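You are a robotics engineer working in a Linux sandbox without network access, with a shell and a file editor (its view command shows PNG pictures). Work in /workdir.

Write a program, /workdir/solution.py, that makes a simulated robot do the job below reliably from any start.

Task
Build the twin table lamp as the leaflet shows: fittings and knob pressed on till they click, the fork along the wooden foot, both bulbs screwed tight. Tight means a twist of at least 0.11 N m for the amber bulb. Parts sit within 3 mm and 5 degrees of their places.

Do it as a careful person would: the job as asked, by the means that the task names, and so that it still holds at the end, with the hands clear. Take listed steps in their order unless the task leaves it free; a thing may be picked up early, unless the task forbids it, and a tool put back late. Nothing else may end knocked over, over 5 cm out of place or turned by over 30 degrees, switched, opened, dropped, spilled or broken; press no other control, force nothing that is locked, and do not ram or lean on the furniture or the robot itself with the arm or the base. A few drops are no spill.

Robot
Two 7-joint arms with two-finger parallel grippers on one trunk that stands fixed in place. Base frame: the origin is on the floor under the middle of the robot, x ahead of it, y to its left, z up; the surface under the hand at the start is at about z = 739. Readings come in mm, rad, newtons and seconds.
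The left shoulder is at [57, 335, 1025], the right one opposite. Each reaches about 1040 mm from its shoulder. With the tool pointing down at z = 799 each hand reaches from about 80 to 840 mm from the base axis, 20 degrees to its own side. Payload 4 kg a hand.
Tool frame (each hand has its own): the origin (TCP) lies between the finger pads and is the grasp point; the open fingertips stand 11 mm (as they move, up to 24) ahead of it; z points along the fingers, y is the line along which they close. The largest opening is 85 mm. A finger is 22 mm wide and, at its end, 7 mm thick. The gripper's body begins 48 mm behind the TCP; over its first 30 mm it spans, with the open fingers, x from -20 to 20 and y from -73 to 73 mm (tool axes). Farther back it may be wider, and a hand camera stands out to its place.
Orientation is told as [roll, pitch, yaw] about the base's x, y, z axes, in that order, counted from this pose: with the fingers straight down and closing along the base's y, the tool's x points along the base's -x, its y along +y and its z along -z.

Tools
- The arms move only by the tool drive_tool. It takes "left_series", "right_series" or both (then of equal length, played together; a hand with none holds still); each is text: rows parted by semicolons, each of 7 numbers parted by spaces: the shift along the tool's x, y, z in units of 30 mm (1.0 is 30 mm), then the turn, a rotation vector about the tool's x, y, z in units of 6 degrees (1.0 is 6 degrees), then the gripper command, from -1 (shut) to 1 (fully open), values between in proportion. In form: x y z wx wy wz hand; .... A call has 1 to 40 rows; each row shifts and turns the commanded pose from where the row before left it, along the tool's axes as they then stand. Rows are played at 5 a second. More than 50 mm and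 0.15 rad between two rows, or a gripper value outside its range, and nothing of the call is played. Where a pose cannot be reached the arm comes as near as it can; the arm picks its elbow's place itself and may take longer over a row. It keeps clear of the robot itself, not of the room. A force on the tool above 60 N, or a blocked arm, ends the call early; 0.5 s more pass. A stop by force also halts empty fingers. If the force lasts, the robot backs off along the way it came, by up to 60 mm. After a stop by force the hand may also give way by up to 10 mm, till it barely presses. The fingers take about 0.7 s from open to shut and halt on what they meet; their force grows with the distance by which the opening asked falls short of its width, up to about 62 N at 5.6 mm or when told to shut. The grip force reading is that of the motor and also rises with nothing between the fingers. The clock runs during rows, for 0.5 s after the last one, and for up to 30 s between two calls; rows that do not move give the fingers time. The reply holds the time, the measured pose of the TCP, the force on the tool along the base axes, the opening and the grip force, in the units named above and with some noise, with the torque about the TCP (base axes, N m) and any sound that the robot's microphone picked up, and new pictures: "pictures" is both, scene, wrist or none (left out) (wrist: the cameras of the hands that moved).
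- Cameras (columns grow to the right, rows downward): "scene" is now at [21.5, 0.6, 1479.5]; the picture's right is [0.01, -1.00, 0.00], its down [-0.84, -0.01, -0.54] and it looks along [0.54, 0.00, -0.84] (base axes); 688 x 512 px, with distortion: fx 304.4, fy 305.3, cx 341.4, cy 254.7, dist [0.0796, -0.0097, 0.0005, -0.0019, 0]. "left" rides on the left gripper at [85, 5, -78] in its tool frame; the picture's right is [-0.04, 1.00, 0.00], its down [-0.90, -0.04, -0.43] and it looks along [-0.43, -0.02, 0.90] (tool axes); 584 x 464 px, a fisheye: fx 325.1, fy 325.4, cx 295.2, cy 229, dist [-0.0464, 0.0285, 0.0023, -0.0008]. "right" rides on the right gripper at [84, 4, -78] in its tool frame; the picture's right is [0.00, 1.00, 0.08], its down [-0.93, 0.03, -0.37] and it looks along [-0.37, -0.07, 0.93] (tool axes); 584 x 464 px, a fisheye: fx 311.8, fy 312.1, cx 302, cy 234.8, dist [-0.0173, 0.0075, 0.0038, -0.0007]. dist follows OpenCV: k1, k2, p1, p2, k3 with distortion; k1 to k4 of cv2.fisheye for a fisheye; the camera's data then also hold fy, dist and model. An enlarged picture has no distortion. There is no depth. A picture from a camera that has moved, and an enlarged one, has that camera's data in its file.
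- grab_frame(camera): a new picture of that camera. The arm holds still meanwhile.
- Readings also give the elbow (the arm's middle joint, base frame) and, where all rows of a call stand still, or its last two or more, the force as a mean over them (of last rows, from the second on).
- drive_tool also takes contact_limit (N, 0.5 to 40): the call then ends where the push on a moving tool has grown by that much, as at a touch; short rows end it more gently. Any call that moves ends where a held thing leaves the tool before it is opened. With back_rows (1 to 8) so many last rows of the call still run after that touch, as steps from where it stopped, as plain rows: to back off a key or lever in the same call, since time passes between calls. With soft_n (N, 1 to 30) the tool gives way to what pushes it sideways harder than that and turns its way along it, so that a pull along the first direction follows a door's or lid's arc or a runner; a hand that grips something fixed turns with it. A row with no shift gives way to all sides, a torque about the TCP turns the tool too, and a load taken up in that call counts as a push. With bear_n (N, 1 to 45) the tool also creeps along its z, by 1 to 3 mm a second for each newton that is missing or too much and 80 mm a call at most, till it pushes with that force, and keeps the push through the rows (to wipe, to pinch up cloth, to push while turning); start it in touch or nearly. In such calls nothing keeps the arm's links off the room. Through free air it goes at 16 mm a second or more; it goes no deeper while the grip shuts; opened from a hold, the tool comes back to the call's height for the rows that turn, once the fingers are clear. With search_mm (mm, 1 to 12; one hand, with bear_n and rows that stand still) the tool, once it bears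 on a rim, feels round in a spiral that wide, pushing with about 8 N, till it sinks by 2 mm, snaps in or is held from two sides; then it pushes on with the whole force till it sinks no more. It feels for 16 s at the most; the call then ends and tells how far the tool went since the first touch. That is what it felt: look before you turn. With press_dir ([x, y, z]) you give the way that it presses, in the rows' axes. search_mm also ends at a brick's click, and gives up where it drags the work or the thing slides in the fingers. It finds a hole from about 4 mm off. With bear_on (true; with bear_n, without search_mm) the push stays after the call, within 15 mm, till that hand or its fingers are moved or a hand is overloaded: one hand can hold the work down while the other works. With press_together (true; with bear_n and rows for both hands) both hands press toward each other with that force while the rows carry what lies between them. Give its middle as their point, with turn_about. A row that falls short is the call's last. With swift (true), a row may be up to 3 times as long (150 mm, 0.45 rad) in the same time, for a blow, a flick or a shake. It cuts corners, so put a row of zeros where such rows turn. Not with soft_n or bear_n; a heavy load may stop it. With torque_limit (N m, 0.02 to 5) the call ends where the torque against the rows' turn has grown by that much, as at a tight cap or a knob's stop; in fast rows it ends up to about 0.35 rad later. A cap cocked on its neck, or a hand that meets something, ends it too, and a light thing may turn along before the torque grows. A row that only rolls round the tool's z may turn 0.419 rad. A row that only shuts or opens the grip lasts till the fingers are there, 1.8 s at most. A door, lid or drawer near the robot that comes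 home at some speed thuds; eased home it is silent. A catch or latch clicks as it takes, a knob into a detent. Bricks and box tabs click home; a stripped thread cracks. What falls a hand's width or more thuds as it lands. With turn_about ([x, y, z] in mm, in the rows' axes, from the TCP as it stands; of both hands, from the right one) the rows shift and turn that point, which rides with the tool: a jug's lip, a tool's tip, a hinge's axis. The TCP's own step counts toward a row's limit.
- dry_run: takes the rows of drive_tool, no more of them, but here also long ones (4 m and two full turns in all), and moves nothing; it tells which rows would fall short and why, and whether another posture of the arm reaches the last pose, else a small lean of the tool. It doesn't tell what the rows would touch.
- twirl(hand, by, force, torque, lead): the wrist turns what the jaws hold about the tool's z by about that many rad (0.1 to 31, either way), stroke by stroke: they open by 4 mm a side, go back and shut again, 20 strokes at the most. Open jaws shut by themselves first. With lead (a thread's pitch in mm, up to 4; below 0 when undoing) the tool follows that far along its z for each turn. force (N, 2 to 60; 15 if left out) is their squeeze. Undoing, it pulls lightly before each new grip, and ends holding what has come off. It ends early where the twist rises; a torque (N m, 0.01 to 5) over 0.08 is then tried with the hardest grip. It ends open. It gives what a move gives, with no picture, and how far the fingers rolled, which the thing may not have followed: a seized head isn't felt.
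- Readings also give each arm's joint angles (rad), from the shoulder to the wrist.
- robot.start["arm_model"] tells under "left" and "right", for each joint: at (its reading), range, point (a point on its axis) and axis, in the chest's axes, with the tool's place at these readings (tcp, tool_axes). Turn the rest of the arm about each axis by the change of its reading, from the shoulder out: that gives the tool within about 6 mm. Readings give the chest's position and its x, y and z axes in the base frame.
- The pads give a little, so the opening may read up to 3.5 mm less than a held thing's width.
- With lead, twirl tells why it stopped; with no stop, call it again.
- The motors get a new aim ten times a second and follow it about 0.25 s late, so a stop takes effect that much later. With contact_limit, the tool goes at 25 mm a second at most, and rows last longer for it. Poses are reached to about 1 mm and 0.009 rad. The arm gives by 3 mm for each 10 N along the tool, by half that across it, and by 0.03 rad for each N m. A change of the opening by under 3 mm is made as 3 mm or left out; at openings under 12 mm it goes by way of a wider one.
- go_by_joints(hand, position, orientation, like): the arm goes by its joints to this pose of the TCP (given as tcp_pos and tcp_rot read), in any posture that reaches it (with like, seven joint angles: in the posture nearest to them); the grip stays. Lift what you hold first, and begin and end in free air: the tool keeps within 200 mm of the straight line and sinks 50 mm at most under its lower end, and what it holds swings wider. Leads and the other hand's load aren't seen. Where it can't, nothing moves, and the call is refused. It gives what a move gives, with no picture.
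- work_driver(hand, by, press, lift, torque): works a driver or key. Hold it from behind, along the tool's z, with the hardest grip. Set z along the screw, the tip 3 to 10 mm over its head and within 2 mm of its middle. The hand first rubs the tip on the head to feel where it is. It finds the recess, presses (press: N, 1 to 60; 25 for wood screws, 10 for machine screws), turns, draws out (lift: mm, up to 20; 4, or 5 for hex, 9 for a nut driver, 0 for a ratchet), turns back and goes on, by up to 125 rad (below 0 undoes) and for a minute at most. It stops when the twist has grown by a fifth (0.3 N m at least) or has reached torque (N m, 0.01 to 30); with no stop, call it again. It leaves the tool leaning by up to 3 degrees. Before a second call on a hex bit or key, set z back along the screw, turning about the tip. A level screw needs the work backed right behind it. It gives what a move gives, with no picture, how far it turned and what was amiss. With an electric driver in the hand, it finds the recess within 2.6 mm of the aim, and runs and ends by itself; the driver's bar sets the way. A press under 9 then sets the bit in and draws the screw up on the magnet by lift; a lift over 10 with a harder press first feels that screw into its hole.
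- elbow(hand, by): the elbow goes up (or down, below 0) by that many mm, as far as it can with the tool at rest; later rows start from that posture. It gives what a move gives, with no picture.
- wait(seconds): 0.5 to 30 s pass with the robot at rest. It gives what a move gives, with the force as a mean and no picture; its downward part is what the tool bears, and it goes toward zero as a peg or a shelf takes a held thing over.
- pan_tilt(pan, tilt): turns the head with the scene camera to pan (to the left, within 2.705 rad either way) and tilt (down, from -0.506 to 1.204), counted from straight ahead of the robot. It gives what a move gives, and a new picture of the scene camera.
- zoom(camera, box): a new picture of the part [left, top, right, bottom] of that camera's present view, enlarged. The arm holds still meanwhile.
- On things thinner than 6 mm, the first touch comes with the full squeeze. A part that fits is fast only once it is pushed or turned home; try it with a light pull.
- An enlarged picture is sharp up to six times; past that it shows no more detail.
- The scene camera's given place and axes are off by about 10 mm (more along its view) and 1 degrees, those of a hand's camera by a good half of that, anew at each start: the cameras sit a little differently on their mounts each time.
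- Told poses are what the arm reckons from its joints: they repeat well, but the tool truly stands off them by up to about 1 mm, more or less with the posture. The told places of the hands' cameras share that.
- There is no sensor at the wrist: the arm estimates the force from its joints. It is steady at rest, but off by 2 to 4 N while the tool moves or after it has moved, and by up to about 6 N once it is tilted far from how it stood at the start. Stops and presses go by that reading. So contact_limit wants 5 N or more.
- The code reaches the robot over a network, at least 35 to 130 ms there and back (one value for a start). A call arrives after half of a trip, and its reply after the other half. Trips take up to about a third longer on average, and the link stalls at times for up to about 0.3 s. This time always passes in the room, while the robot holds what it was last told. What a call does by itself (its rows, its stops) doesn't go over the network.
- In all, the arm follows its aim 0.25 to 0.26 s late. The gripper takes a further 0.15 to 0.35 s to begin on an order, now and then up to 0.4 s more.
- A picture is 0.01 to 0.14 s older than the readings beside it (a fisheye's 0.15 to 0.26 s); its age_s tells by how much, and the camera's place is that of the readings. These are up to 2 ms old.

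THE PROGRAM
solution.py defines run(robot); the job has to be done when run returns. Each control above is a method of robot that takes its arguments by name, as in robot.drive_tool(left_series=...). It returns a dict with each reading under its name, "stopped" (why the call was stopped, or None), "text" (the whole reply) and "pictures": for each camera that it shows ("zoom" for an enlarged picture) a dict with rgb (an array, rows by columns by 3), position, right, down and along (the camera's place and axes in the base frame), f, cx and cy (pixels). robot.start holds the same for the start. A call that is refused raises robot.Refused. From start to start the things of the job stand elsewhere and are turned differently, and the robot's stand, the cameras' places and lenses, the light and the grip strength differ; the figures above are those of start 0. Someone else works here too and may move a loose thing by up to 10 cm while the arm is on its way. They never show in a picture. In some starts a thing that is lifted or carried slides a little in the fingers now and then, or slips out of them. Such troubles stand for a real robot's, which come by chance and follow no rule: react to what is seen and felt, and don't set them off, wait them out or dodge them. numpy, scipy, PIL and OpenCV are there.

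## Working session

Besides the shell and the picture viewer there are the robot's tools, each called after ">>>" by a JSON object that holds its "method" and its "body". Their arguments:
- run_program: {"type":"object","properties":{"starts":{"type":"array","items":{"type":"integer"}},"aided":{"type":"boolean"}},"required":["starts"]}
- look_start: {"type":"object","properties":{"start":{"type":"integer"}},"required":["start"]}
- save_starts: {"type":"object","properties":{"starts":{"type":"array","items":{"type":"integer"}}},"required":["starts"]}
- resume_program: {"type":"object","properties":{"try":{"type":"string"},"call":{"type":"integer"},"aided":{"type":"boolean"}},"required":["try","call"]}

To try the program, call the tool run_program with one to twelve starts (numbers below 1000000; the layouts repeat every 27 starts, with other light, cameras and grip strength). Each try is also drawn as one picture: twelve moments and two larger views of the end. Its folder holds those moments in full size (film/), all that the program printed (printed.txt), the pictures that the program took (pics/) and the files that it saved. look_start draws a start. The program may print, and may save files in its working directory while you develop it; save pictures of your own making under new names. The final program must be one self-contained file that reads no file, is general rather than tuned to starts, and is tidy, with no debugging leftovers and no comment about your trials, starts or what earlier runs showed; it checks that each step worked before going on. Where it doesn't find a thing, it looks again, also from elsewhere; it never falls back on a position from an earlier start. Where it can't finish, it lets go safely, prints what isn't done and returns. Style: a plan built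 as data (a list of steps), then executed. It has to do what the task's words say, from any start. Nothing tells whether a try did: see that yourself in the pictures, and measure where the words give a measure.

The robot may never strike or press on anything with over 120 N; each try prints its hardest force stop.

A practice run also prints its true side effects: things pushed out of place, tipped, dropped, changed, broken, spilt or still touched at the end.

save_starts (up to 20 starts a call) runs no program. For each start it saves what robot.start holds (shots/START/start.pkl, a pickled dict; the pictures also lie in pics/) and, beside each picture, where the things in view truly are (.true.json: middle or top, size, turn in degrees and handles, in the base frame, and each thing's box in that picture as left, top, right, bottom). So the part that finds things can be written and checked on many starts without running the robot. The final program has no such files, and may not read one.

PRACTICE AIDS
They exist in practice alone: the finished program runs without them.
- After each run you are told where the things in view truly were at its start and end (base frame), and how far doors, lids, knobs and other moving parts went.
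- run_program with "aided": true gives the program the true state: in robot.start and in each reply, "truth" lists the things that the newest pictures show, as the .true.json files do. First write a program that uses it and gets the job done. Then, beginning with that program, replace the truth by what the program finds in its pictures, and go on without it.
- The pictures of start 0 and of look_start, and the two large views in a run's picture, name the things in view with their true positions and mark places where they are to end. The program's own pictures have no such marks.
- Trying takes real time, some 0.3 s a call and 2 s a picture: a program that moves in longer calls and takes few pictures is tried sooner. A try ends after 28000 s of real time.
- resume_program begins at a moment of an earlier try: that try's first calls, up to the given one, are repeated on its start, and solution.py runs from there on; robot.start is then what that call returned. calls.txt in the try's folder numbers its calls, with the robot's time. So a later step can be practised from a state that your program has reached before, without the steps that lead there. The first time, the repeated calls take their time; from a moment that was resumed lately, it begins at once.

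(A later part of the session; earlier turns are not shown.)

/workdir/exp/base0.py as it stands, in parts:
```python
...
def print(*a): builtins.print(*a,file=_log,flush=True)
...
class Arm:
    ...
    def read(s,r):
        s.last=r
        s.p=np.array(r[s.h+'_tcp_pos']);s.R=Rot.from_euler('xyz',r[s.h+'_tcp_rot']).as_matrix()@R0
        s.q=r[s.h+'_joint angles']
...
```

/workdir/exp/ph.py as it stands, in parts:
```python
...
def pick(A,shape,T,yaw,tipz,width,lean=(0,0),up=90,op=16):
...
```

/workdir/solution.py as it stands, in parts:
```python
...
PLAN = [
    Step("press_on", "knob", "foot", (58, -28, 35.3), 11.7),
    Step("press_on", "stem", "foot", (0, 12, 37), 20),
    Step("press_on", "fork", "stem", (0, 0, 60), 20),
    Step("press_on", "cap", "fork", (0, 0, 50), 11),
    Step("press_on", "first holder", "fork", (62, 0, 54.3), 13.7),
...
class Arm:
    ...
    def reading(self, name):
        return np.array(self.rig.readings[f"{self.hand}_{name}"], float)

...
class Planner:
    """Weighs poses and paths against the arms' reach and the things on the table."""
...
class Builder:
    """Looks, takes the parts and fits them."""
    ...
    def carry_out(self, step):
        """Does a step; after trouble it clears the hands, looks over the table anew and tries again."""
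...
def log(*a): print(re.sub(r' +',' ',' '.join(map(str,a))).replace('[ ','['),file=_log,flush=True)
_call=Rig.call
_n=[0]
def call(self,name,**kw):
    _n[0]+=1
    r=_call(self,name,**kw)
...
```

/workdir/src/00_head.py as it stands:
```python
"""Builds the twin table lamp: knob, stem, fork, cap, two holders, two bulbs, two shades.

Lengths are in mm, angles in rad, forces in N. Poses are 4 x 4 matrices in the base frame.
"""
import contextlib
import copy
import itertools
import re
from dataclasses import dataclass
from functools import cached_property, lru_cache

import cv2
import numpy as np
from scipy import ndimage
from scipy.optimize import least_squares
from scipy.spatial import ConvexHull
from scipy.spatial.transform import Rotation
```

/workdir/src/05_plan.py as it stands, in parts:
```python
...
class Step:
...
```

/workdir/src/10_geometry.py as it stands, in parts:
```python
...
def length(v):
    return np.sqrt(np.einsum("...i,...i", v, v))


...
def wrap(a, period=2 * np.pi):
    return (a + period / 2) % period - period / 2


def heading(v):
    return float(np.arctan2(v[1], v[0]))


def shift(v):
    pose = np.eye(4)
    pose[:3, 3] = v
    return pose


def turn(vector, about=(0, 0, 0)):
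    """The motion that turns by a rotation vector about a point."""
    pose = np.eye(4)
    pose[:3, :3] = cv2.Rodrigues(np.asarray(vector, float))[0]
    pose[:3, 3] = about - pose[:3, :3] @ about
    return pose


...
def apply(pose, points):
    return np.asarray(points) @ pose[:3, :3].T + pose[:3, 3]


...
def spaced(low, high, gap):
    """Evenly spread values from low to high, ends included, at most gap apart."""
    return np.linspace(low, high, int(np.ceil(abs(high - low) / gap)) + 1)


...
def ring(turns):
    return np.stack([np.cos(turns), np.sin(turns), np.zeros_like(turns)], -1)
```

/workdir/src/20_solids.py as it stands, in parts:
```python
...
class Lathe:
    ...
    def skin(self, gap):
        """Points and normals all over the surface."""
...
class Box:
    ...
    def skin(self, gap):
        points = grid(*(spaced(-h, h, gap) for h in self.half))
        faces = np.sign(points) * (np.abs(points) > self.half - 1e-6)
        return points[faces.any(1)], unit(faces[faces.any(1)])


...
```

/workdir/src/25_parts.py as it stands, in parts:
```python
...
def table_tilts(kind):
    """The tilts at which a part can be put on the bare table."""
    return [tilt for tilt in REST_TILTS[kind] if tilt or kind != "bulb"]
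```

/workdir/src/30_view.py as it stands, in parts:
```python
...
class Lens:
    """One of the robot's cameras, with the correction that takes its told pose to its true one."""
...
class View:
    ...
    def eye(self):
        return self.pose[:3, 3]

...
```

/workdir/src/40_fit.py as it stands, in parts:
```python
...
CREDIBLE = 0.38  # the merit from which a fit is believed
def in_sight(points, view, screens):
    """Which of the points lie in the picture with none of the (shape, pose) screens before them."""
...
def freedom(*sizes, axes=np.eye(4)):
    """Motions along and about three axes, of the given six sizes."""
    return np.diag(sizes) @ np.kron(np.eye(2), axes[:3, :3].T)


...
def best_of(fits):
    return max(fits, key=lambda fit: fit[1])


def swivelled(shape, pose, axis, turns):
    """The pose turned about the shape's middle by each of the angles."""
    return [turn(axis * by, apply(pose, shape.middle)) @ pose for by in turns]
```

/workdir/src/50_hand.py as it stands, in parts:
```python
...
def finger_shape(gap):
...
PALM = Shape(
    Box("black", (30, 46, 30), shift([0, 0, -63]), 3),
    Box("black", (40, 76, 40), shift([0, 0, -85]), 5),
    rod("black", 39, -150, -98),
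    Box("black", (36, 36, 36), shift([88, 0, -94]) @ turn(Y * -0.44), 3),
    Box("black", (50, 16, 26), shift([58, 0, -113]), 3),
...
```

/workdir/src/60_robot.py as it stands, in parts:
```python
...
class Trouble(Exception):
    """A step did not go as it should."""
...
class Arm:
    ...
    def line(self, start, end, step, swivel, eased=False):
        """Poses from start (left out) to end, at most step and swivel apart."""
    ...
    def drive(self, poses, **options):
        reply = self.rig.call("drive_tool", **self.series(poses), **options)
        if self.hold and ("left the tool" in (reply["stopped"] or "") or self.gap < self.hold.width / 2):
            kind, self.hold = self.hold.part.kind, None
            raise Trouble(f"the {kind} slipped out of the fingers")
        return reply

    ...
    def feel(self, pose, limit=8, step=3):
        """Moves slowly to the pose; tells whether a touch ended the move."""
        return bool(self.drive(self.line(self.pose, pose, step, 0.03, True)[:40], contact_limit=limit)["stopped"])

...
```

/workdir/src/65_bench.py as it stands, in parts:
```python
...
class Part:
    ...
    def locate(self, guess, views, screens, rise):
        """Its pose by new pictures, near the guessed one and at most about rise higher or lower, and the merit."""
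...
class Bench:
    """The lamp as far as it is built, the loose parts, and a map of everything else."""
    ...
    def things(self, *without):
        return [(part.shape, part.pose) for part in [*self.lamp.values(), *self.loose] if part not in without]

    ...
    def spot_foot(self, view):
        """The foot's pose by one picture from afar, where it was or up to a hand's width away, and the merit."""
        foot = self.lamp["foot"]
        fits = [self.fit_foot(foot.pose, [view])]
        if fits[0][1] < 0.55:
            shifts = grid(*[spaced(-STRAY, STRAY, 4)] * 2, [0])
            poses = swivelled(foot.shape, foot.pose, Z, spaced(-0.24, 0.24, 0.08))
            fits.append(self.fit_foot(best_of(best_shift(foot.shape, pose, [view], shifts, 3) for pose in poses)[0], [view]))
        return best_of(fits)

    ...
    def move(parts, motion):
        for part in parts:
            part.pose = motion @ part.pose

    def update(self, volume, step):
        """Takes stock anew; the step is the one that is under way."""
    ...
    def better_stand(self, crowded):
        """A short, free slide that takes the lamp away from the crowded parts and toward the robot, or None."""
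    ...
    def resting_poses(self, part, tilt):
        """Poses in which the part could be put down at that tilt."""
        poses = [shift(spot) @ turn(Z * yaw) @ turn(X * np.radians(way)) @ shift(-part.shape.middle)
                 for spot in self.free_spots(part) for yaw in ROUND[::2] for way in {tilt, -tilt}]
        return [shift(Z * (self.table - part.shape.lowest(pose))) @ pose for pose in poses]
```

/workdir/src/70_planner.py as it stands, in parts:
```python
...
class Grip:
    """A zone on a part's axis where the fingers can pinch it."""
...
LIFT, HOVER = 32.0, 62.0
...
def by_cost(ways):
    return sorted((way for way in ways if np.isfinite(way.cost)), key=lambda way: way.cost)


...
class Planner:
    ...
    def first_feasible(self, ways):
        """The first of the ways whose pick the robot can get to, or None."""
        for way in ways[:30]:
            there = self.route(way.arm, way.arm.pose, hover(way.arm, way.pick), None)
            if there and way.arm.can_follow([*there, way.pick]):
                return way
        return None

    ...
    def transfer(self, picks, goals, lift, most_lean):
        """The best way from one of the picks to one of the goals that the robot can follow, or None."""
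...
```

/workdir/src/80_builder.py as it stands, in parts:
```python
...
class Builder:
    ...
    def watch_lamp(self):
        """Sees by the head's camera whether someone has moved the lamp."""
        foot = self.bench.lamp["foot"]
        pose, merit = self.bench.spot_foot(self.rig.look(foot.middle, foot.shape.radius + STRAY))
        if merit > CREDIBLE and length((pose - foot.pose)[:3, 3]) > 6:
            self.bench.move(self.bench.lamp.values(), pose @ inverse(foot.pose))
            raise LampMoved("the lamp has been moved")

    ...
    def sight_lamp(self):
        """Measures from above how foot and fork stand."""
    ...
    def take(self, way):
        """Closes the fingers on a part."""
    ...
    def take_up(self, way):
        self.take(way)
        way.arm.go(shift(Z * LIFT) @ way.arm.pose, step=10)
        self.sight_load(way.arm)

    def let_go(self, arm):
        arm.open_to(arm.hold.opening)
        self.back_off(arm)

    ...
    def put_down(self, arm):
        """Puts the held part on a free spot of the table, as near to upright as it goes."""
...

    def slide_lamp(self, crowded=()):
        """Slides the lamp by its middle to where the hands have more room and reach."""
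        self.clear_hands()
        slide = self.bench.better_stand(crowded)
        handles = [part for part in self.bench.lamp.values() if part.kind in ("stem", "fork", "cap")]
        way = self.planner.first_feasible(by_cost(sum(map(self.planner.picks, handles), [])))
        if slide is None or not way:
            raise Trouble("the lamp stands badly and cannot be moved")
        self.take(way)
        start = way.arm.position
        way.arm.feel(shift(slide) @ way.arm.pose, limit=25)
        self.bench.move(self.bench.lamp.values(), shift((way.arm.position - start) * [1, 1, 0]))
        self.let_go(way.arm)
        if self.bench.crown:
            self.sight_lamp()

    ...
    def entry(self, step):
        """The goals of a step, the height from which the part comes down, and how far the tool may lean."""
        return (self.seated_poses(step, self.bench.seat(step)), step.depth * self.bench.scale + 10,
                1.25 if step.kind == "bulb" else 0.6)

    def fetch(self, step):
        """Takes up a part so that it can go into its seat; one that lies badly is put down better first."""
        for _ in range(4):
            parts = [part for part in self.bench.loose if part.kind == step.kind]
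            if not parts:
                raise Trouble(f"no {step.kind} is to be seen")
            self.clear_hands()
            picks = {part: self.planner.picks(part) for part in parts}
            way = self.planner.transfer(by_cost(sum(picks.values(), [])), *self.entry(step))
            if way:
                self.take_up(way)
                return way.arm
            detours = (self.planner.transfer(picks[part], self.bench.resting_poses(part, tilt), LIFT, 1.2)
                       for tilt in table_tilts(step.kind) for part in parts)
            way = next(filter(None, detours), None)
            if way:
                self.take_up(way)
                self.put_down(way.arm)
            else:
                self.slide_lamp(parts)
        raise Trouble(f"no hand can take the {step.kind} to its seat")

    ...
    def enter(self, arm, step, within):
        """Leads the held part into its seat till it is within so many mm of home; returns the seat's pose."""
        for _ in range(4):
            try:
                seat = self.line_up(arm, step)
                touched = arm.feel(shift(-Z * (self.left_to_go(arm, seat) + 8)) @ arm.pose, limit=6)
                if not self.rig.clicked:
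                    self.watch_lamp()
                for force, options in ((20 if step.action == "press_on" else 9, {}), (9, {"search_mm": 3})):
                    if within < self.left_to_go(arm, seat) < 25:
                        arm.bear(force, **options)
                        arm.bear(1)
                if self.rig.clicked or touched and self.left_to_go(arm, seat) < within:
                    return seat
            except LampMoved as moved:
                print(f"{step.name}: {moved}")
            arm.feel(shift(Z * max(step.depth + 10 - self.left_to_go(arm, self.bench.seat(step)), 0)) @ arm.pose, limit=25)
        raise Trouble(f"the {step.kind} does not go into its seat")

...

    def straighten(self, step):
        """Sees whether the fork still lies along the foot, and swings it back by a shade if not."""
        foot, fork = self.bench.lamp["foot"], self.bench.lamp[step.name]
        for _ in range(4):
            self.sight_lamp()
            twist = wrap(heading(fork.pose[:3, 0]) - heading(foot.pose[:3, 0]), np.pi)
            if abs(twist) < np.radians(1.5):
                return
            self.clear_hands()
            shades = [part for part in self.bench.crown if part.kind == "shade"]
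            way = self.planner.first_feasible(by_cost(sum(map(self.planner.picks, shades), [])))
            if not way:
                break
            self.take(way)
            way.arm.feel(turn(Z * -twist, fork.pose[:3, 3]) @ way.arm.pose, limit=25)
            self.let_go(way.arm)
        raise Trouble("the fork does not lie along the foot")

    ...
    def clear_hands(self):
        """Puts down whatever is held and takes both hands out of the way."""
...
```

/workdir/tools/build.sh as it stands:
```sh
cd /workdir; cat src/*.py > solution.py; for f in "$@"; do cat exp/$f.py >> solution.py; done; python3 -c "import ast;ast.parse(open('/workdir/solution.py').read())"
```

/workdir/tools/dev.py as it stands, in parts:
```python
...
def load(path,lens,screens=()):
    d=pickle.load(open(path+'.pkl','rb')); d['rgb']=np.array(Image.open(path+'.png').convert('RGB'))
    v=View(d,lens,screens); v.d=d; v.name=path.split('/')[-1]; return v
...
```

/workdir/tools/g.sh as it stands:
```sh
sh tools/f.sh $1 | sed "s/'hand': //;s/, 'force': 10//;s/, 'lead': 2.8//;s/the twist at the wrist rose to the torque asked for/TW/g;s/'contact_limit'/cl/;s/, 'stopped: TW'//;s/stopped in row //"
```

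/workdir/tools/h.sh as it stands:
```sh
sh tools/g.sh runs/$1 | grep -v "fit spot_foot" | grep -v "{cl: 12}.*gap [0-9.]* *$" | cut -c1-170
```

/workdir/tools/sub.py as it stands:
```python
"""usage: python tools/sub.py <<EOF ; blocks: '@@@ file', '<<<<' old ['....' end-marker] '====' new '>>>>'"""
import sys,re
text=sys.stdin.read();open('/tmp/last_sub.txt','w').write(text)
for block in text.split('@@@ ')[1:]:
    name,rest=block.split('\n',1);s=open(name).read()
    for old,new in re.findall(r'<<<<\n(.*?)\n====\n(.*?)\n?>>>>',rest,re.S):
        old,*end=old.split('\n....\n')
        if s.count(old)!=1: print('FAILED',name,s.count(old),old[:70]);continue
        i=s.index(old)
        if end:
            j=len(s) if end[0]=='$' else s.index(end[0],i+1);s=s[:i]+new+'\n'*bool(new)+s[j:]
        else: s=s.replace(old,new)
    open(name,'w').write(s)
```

```bash
cd /workdir && python tools/sub.py <<'EOF'
@@@ src/05_plan.py
<<<<
    Step("press_on", "cap", "fork"
====
    Step("straighten", "fork"),
    Step("press_on", "cap", "fork"
>>>>
@@@ src/70_planner.py
<<<<
    cost: float = 0.0


GRIPS = {
====
    aside: float = 0.0    # how far the zone stands off the part's axis, along its y
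    cost: float = 0.0


GRIPS = {
    "foot": [Grip(27.5, 39, (47, 52), aside=12)],
>>>>
<<<<
            pinch = apply(part.pose, Z * np.clip(
====
            pinch = apply(part.pose, Y * grip.aside * scale + Z * np.clip(
>>>>
@@@ src/65_bench.py
<<<<
        guesses = [shift(Z * rise) @ seat for rise in spaced(0, min(step.depth, 20), 4)]
====
        yaws = spaced(-0.35, 0.35, 0.07) if step.kind == "fork" else [0]
        guesses = [shift(Z * rise) @ seat @ turn(Z * yaw) for rise in spaced(0, min(step.depth, 20), 4) for yaw in yaws]
>>>>
<<<<
        return best_of(fits)

    def find_lamp
====
        pose, merit = best_of(fits)
        return pose, merit * (in_sight(apply(pose, foot.shape.skin(15)[0]), view, ()).mean() > 0.4)

    def find_lamp
>>>>
@@@ src/80_builder.py
<<<<
        screens = self.bench.things(owner, *self.bench.loose)
....
        if merit < CREDIBLE:
            self.watch_lamp()
====
        swivel = 0.06 * (owner.kind == "fork")
        pose, merit = locate(owner.shape, swivelled(owner.shape, owner.pose, Z, sorted({-swivel, 0, swivel}, key=abs)), views,
                             freedom(4, 4, 0.7, 0, 0, swivel / 2), self.bench.things(owner, *self.bench.loose), span=8)
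>>>>
<<<<
    def slide_lamp(self, crowded=()):
....
        if self.bench.crown:
            self.sight_lamp()
====
    def shift_lamp(self, crowded=()):
        """Takes the lamp by its middle, as low as can be, to where the hands have more room and reach."""
        self.clear_hands()
        by = self.bench.better_stand(crowded)
        ways = [way for part in self.bench.lamp.values() if part.kind in ("foot", "stem", "fork", "cap")
                for way in self.planner.picks(part, leans=np.arange(-70, 71, 10))]
        way = self.planner.first_feasible(sorted(ways, key=lambda way: way.cost + way.pick[2, 3] / 8))
        if by is None or not way:
            raise Trouble("the lamp stands badly and cannot be moved")
        self.take(way)
        arm, start, lift = way.arm, way.arm.pose, 5 if way.hold.part.kind == "foot" else 1.5
        for offset in (Z * lift, Z * lift + by, by):
            if arm.feel(shift(offset) @ start, limit=25):
                break
        self.bench.move(self.bench.lamp.values(), shift((arm.position - start[:3, 3]) * [1, 1, 0]))
        self.let_go(arm)
>>>>
<<<<
        for _ in range(4):
            parts = [part
....
    # ---- fitting
====
        for bearable in (14, np.inf, np.inf, np.inf):
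            parts = [part for part in self.bench.loose if part.kind == step.kind]
            if not parts:
                raise Trouble(f"no {step.kind} is to be seen")
            self.clear_hands()
            picks = {part: self.planner.picks(part) for part in parts}
            direct = self.planner.transfer(by_cost(sum(picks.values(), [])), *self.entry(step))
            detours = (self.planner.transfer(picks[part], self.bench.resting_poses(part, tilt), LIFT, 1.2)
                       for tilt in table_tilts(step.kind) for part in parts if not direct or direct.cost > bearable)
            detour = next((way for way in detours if way and (not direct or way.cost < direct.cost - 10)), None)
            if detour:
                self.take_up(detour)
                self.put_down(detour.arm)
            elif direct:
                self.take_up(direct)
                return direct.arm
            else:
                self.shift_lamp(parts)
        raise Trouble(f"no hand can take the {step.kind} to its seat")

>>>>
<<<<
            self.slide_lamp()
====
            self.shift_lamp()
>>>>
<<<<
    def straighten(self, step):
....
    # ---- the whole job
====
    def straighten(self, step):
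        """Sees whether the fork lies along the foot; if not, turns it, pressing down so that the foot stays."""
        foot, fork = self.bench.lamp["foot"], self.bench.lamp[step.name]
        for allowed in np.radians([1.8, 1.8, 2.5, 3]):
            self.sight_lamp()
            twist = wrap(heading(fork.pose[:3, 0]) - heading(foot.pose[:3, 0]), np.pi)
            if abs(twist) < allowed:
                return
            self.clear_hands()
            handles = [part for part in self.bench.crown if part.kind == "shade"] or [fork]
            way = self.planner.first_feasible(by_cost(sum(map(self.planner.picks, handles), [])))
            if not way:
                break
            self.take(way)
            way.arm.bear(24, turn(Z * -(twist + 0.015 * np.sign(twist)), fork.pose[:3, 3]))
            way.arm.bear(1)
            self.let_go(way.arm)
        raise Trouble("the fork does not lie along the foot")

>>>>
@@@ src/60_robot.py
<<<<
    def bear(self, force, **options):
....
        if force > 45 and not
====
    def bear(self, force, motion=None, **options):
        """Pushes straight down, and keeps that up through the motion; past 45 N the arm's springiness adds the rest."""
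        poses = [self.pose] * 6
        if motion is not None:
            poses += [self.pose] * 4 + self.line(self.pose, motion @ self.pose, 2, 0.03, True)[:30]
        self.drive(poses, bear_n=min(force, 45), press_dir=(-self.pose[2, :3]).tolist(), **options)
>>>>
@@@ exp/sim.py
<<<<
'slide_lamp':'SLIDE'
====
'shift_lamp':'SHIFT'+way.hold.part.kind
>>>>
EOF
cat > exp/sp.py <<'EOF'
exec(open('/workdir/tools/dev.py').read())
rng=np.random.default_rng(0)
for run in sys.argv[1:]:
    out=[];B=None
    for f in sorted(glob.glob(f'runs/{run}/v*.pkl'))[:330]:
        d=pickle.load(open(f,'rb'))
        if d['camera']!='scene' or np.allclose(d['head'][0],np.eye(4)): continue
        L=Lens();L.fix,L.table_tint=d['head'];v=load(f[:-4],L,[(s,p) for p,g in d['arms'] for s in (PALM,finger_shape(round(g)))])
        B=B or Bench(d['lamp']['foot'][1],d['scale']);B.lamp={k:Part(kind,B.shapes[kind],p) for k,(kind,p) in d['lamp'].items()}
        true=B.lamp['foot'].pose;B.move(B.lamp.values(),shift(rng.uniform(10,100)*ring(np.array(rng.uniform(0,7))))@turn(Z*rng.uniform(-.15,.15),true[:3,3]))
        p,m=B.spot_foot(v);e=length((p-true)[:3,3]);out.append('.' if m>CREDIBLE and e<4 else f'WRONG({e:.0f},{m:.2f})' if m>CREDIBLE else '-')
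    print(run,''.join(out))
EOF
(OMP_NUM_THREADS=1 python exp/sim.py 0:0 2:0 9:0 > /tmp/a.txt 2>&1 &  OMP_NUM_THREADS=1 python exp/sp.py 024_start{34,55,56,60,63} > /tmp/b.txt 2>&1; wait); tail -n 8 /tmp/a.txt /tmp/b.txt
```

```text
==> /tmp/a.txt <==
0:0 [355, 72, 49] |kn 2 |st 0 |fo 4 |fo |ca 1 |ho 1 |ho 2 |bu 4 turn_bulb4 |bu 12 turn_bulb5 |sh 0 |sh 0 |fo 39s
2:0 [598, 6, -87] |kn 1 |st 0 |fo 5 |fo |ca 1 |ho 0 |ho 0 |bu 20 5 turn_bulb7 |bu 2 4 turn_bulb5 |sh 2 |sh 2 |fo 55s
9:0 [565, 56, -175] |kn 2 |st 0 |fo 6 |fo |ca 1 |ho 0 |ho 1 |bu 7 turn_bulb8 |bu 10 5 turn_bulb6 |sh 0 |sh 1 |fo 42s

==> /tmp/b.txt <==
024_start34 ..--.--.........................................................
024_start55 ..........WRONG(13,0.59).......................
024_start56 ..................WRONG(12,0.76)....----.....--.....----......
024_start60 ......................----.....----......
024_start63 ...............................................
```

```bash
cd /workdir && sed -i 's/if fits\[0\]\[1\] < 0.55:/if fits[0][1] < 0.68:/' src/65_bench.py && cat > exp/res.py <<'EOF'


import glob
def restore(robot,run,call):
    s=pickle.load(open('/workdir/shots/0/start.pkl','rb'))
    robot.start.update({k:s[k] for k in ('arm_model','chest position','chest axes') if k not in robot.start})
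    robot.start['pictures']={h:robot.grab_frame(camera=h)['pictures'][h] for h in ('left','right')}
    b=Builder(robot);run='/workdir/runs/'+run
    old=lambda pre:[pickle.load(open(f,'rb')) for n,f in sorted((int(f.split('/'+pre)[-1][:-4]),f) for f in glob.glob(f'{run}/{pre}*.pkl')) if n<=call]
    V=old('v');bb=old('bench')[-1];d=[v for v in V if v['camera']=='scene'][-1]
    for a in b.rig.arms:
        v=[v for v in V if v['camera']==a.hand][-1];a.lens.fix,a.lens.table_tint=v['fix'],v['tint'];a.asked_gap=a.gap
    b.rig.lens.fix,b.rig.lens.table_tint=d['head']
    B=Bench(d['lamp']['foot'][1],bb['scale']);B.table=bb['table']
    B.lamp={k:Part(kind,B.shapes[kind],p) for k,(kind,p) in d['lamp'].items()}
    B.loose=[Part(kind,B.shapes[kind],p) for kind,p in bb['loose'] if any(st.kind==kind and st.name not in B.lamp for st in PLAN)]
    B.corner=np.array([200,-700,B.table+2.5]);free=(np.arange(64)+0.5)>bb['heights'][...,None]
    B.clutter=(ndimage.distance_transform_edt(free).astype(np.float32)-0.5)*5
    b.bench,b.planner=B,Planner(b.rig,B);return b
EOF
cat > exp/e12.py <<'EOF'
def run(robot):
    b=restore(robot,'024_start34',580)
    b.carry_out(PLAN[-1]);log('STEP shift')
    b.shift_lamp();b.clear_hands()
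EOF
sh tools/build.sh dbg; cat exp/res.py exp/e12.py >> solution.py; sed -n 573,576p runs/024_start34/calls.txt
```

```text
573 1219.9 s drive_tool
574 1219.9 s zoom
575 1223.2 s drive_tool
576 1227.2 s drive_tool
```

>>> {"method": "resume_program", "body": {"try": "024_start34", "call": 574}}

```text
start 34: the program crashed; ended at 2462 s after 587 calls; force stops 0; side effects: none; picture: runs/025_start34/film.png
truly, at the start (base frame, mm): wooden lamp foot middle [426.0, 59.0, 760.0], turned -87.0 degrees; drilled pipe shade middle [341.0, 248.0, 766.0], turned -122.0 degrees; drilled pipe shade middle [581.0, -12.0, 766.0], turned -176.0 degrees; black dimmer knob middle [672.0, 189.0, 742.0], turned -167.0 degrees; white stem pipe middle [474.0, 193.0, 771.0], turned -135.0 degrees; grey pipe fork middle [688.0, 64.0, 785.0], turned -103.0 degrees; red end cap middle [606.0, 115.0, 743.0], turned -110.0 degrees; black lamp holder middle [716.0, -125.0, 756.0], turned -137.0 degrees; amber bulb middle [404.0, -124.0, 747.0], turned 166.0 degrees; black lamp holder middle [494.0, -243.0, 756.0], turned -25.0 degrees; amber bulb middle [706.0, -236.0, 747.0], turned -93.0 degrees; opal bulb middle [587.0, 334.0, 764.0], turned -105.0 degrees; four-hole block middle [552.0, -136.0, 742.0], turned -114.0 degrees; blue gland nut middle [487.0, 361.0, 757.0], turned -105.0 degrees; white cable gland middle [536.0, 348.0, 753.0], turned -105.0 degrees; drilled parts block middle [536.0, 348.0, 744.0], turned -105.0 degrees
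truly, at the end (base frame, mm): wooden lamp foot middle [413.0, 52.0, 760.0], turned -98.0 degrees; drilled pipe shade middle [428.0, 110.0, 929.0], turned -148.0 degrees; drilled pipe shade middle [419.0, -9.0, 929.0], turned 102.0 degrees; black dimmer knob middle [378.0, 0.0, 775.0], turned 153.0 degrees; white stem pipe middle [424.0, 50.0, 807.0], turned -163.0 degrees; grey pipe fork middle [424.0, 50.0, 860.0], turned -94.0 degrees; red end cap middle [424.0, 50.0, 885.0], turned -136.0 degrees; black lamp holder middle [428.0, 110.0, 902.0], turned -117.0 degrees; amber bulb middle [428.0, 110.0, 938.0], turned -52.0 degrees; black lamp holder middle [420.0, -10.0, 902.0], turned -29.0 degrees; amber bulb middle [420.0, -9.0, 938.0], turned -17.0 degrees; cream lamp holder middle [501.0, 478.0, 752.0], turned -97.0 degrees; four-hole block middle [552.0, -136.0, 742.0], turned -114.0 degrees; silver reflector cone middle [600.0, 471.0, 748.0], turned 76.0 degrees; blue gland nut middle [487.0, 361.0, 757.0], turned -105.0 degrees; slim shade jar middle [714.0, 567.0, 781.0], turned -64.0 degrees
fork: the fork does not lie along the foot
fork: the fork does not lie along the foot
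fork: the fork does not lie along the foot
fork: the fork does not lie along the foot
fork: the fork does not lie along the foot
fork: the lamp is not where it was
Traceback (most recent call last):
  File "solution.py", line 2136, in run
    b.shift_lamp();b.clear_hands()
    ~~~~~~~~~~~~^^
  File "solution.py", line 1753, in shift_lamp
    self.take(way)
    ~~~~~~~~~^^^^^
  File "solution.py", line 1696, in take
    pose = self.sight(arm, part, way.pick @ hold.held)
  File "solution.py", line 1639, in sight
    raise Trouble(f"the {part.kind} is not where it was")
<run_path>.Trouble: the cap is not where it was
```

```bash
cd /workdir; sh tools/h.sh 025_start34 | grep -v "fit sight " | head -16;  sh tools/h.sh 025_start34 | tail -9
```

```text
 #1 pan_tilt r {'pan': 0, 'tilt': 0.95} t 1221.1 [470.5 -559.7 1018.4] F [-0.8 -0.6 -1.2] gap 85.2 
bench [425.1 58.3 733. ] 0.96
STEP straighten fork call 1 cpu 1
fit follow ? [4] d [-0.3 0.8 0. ] rot [0. 0. 0.5] m 0.64
fit follow ? [4] d [-1.4 -0.2 0. ] rot [0. 0. 0.2] m 0.79
 #11 l {cl: 8} t 1245.1 [443.8 -0.1 961.5] F [-0.9 1.4 0.4] gap 66.5 
 #13 l {'bear_n': 24} t 1250.4 [442.6 -2.2 960.9] F [-0.2 2.7 23. ] gap 54.0 
 #14 l {'bear_n': 1} t 1252.1 [440.9 -1. 961.8] F [1.9 -0.3 2.6] gap 54.0 
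fit follow ? [19] d [-1.1 -0.9 0. ] rot [0. 0. -1.] m 0.64
fit follow ? [19] d [-1.2 0. 0. ] rot [0. 0. -1.1] m 0.78
 #26 l {cl: 8} t 1280.1 [441.2 -1.5 961.7] F [-0.6 1.3 0.9] gap 66.5 
 #28 l {'bear_n': 24} t 1285.4 [440.1 -3. 961.4] F [1.8 1.5 23.6] gap 54.0 
 #29 l {'bear_n': 1} t 1287.1 [438.8 -1.8 962.5] F [3.3 -0.4 1.6] gap 54.0 
fit follow ? [34] d [-1.2 -0.7 0. ] rot [0. 0. -0.7] m 0.63
fit follow ? [34] d [-1.3 0.1 0. ] rot [0. 0. -0.7] m 0.79
 #41 l {cl: 8} t 1315.5 [439.6 -2.1 960.9] F [-0.4 1.6 1. ] gap 66.5 
TROUBLE the fork does not lie along the foot
fit fit foot [574, 549] d [0.7 0. 0. ] rot [0. 0. -0.3] m 0.63
fit follow ? [574, 549] d [-0.2 -0.1 0. ] rot [0. 0. -0.] m 0.38
fit follow ? [579] d [-0.2 4.2 0. ] rot [0. 0. 0.] m 0.35
fit follow ? [579] d [-1.7 0.1 0. ] rot [0. 0. -0.] m 0.70
TROUBLE the lamp is not where it was
STEP shift
fit sight cap [585] d [0.6 -4.7 -0. ] rot [0. 0. 0.] m 0.23
TROUBLE the cap is not where it was
```

```bash
cd /workdir && python - <<'EOF'
import pickle,glob,numpy as np
for f in sorted(glob.glob('runs/025_start34/bench*.pkl')):
    p=pickle.load(open(f,'rb'))['lamp']['fork'][1];print(np.linalg.svd(p[:3,:3])[1]-1)
EOF
python tools/sub.py <<'EOF'
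@@@ src/10_geometry.py
<<<<
def inverse(pose):
....
def apply(pose, points):
====
>>>>
@@@ src/00_head.py
<<<<
from scipy import ndimage
====
from numpy.linalg import inv as inverse
from scipy import ndimage
>>>>
EOF
grep -n -B4 -A2 "^def apply" src/10_geometry.py
cat > exp/e12.py <<'EOF'
def run(robot):
    b=restore(robot,'024_start34',180);B=b.bench;P=b.planner
    def tr(s):
        r=robot.grab_frame(camera='scene')
        print(s,[(t['name'][-4:],t['yaw']) for t in r['truth'] if t['name'][-4:] in('foot','fork','pipe')],[ (a.reading('wrist_torque')[2],np.degrees(a.reading('tcp_rot')[2]).round(1)) for a in b.rig.arms if a.hold])
    b.clear_hands();tr('start');fork=B.lamp['fork']
    b.sight_lamp();b.clear_hands()
    w=P.first_feasible(P.picks(fork));b.take(w);tr(f'took {w.hold.width}')
    w.arm.bear(24,turn(Z*-.1,fork.pose[:3,3]));tr('24');w.arm.bear(1);b.let_go(w.arm);b.clear_hands();tr('free')
    b.sight_lamp();b.clear_hands()
    W=P.picks(B.lamp['foot'],leans=np.arange(-70,71,10));print([(w.arm.hand,round(w.cost)) for w in W[:5]])
    h=P.first_feasible(W);b.take(h);tr('foot held')
    W=[w for w in P.picks(fork) if w.arm is not h.arm];print([(w.arm.hand,round(w.cost)) for w in W[:5]])
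    w=P.first_feasible(W);b.take(w)
    for i in range(3): w.arm.feel(turn(Z*-.05,fork.pose[:3,3])@w.arm.pose,limit=25);tr(i)
    b.let_go(w.arm);b.clear_hands();tr('end')
EOF
sh tools/build.sh dbg; cat exp/res.py exp/e12.py >> solution.py; python -c "import solution"
```

```text
[6.35558273e-12 3.49409390e-12 0.00000000e+00]
[7.41923190e-10 3.96317201e-10 0.00000000e+00]
[3.45864139e-07 1.78876442e-07 0.00000000e+00]
[1.24286834e-04 6.35348375e-05 0.00000000e+00]
[0.04078647 0.02052229 0.        ]
55-    pose[:3] = np.column_stack([x, y, z, origin])
56-    return pose
57-
58-
59:def apply(pose, points):
60-    return np.asarray(points) @ pose[:3, :3].T + pose[:3, 3]
61-
```

>>> {"method": "resume_program", "body": {"try": "024_start34", "call": 175, "aided": true}}

```text
start 34: the program crashed; ended at 379 s after 26 calls; force stops 0; side effects: none; picture: runs/026_start34/film.png
truly, at the start (base frame, mm): wooden lamp foot middle [426.0, 59.0, 760.0], turned -87.0 degrees; drilled pipe shade middle [341.0, 248.0, 766.0], turned -122.0 degrees; drilled pipe shade middle [581.0, -12.0, 766.0], turned -176.0 degrees; black dimmer knob middle [672.0, 189.0, 742.0], turned -167.0 degrees; white stem pipe middle [474.0, 193.0, 771.0], turned -135.0 degrees; grey pipe fork middle [688.0, 64.0, 785.0], turned -103.0 degrees; red end cap middle [606.0, 115.0, 743.0], turned -110.0 degrees; black lamp holder middle [716.0, -125.0, 756.0], turned -137.0 degrees; amber bulb middle [404.0, -124.0, 747.0], turned 166.0 degrees; black lamp holder middle [494.0, -243.0, 756.0], turned -25.0 degrees; amber bulb middle [706.0, -236.0, 747.0], turned -93.0 degrees; opal bulb middle [587.0, 334.0, 764.0], turned -105.0 degrees; four-hole block middle [552.0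, -136.0, 742.0], turned -114.0 degrees; blue gland nut middle [487.0, 361.0, 757.0], turned -105.0 degrees; white cable gland middle [536.0, 348.0, 753.0], turned -105.0 degrees; drilled parts block middle [536.0, 348.0, 744.0], turned -105.0 degrees
truly, at the end (base frame, mm): wooden lamp foot middle [425.0, 59.0, 760.0], turned -92.0 degrees; drilled pipe shade middle [341.0, 248.0, 766.0], turned -122.0 degrees; drilled pipe shade middle [581.0, -12.0, 766.0], turned -176.0 degrees; black dimmer knob middle [396.0, 4.0, 775.0], turned 158.0 degrees; white stem pipe middle [437.0, 58.0, 807.0], turned -157.0 degrees; grey pipe fork middle [437.0, 58.0, 860.0], turned -88.0 degrees; red end cap middle [606.0, 115.0, 743.0], turned -110.0 degrees; black lamp holder middle [716.0, -125.0, 756.0], turned -137.0 degrees; amber bulb middle [404.0, -124.0, 747.0], turned 166.0 degrees; black lamp holder middle [494.0, -243.0, 756.0], turned -25.0 degrees; amber bulb middle [706.0, -236.0, 747.0], turned -93.0 degrees; cream lamp holder middle [501.0, 478.0, 752.0], turned -97.0 degrees; silver reflector cone middle [600.0, 471.0, 748.0], turned 76.0 degrees; blue gland nut middle [487.0, 361.0, 757.0], turned -105.0 degrees; slim shade jar middle [714.0, 567.0, 781.0], turned -64.0 degrees; white cable gland middle [536.0, 348.0, 753.0], turned -105.0 degrees
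start [('foot', -87.0), ('pipe', -152.0), ('fork', -83.0)] []
took 26.4101784809034 [('foot', -87.0), ('pipe', -152.0), ('fork', -83.0)] [(np.float64(0.15), np.float64(96.9))]
24 [('foot', -90.0), ('pipe', -155.0), ('fork', -87.0)] [(np.float64(1.39), np.float64(93.3))]
free [('foot', -92.0), ('pipe', -157.0), ('fork', -88.0)] []
[]
Traceback (most recent call last):
  File "solution.py", line 2138, in run
    h=P.first_feasible(W);b.take(h);tr('foot held')
                          ~~~~~~^^^
  File "solution.py", line 1686, in take
    arm, hold, part = way.arm, way.hold, way.hold.part
                      ^^^^^^^
AttributeError: 'NoneType' object has no attribute 'arm'
```

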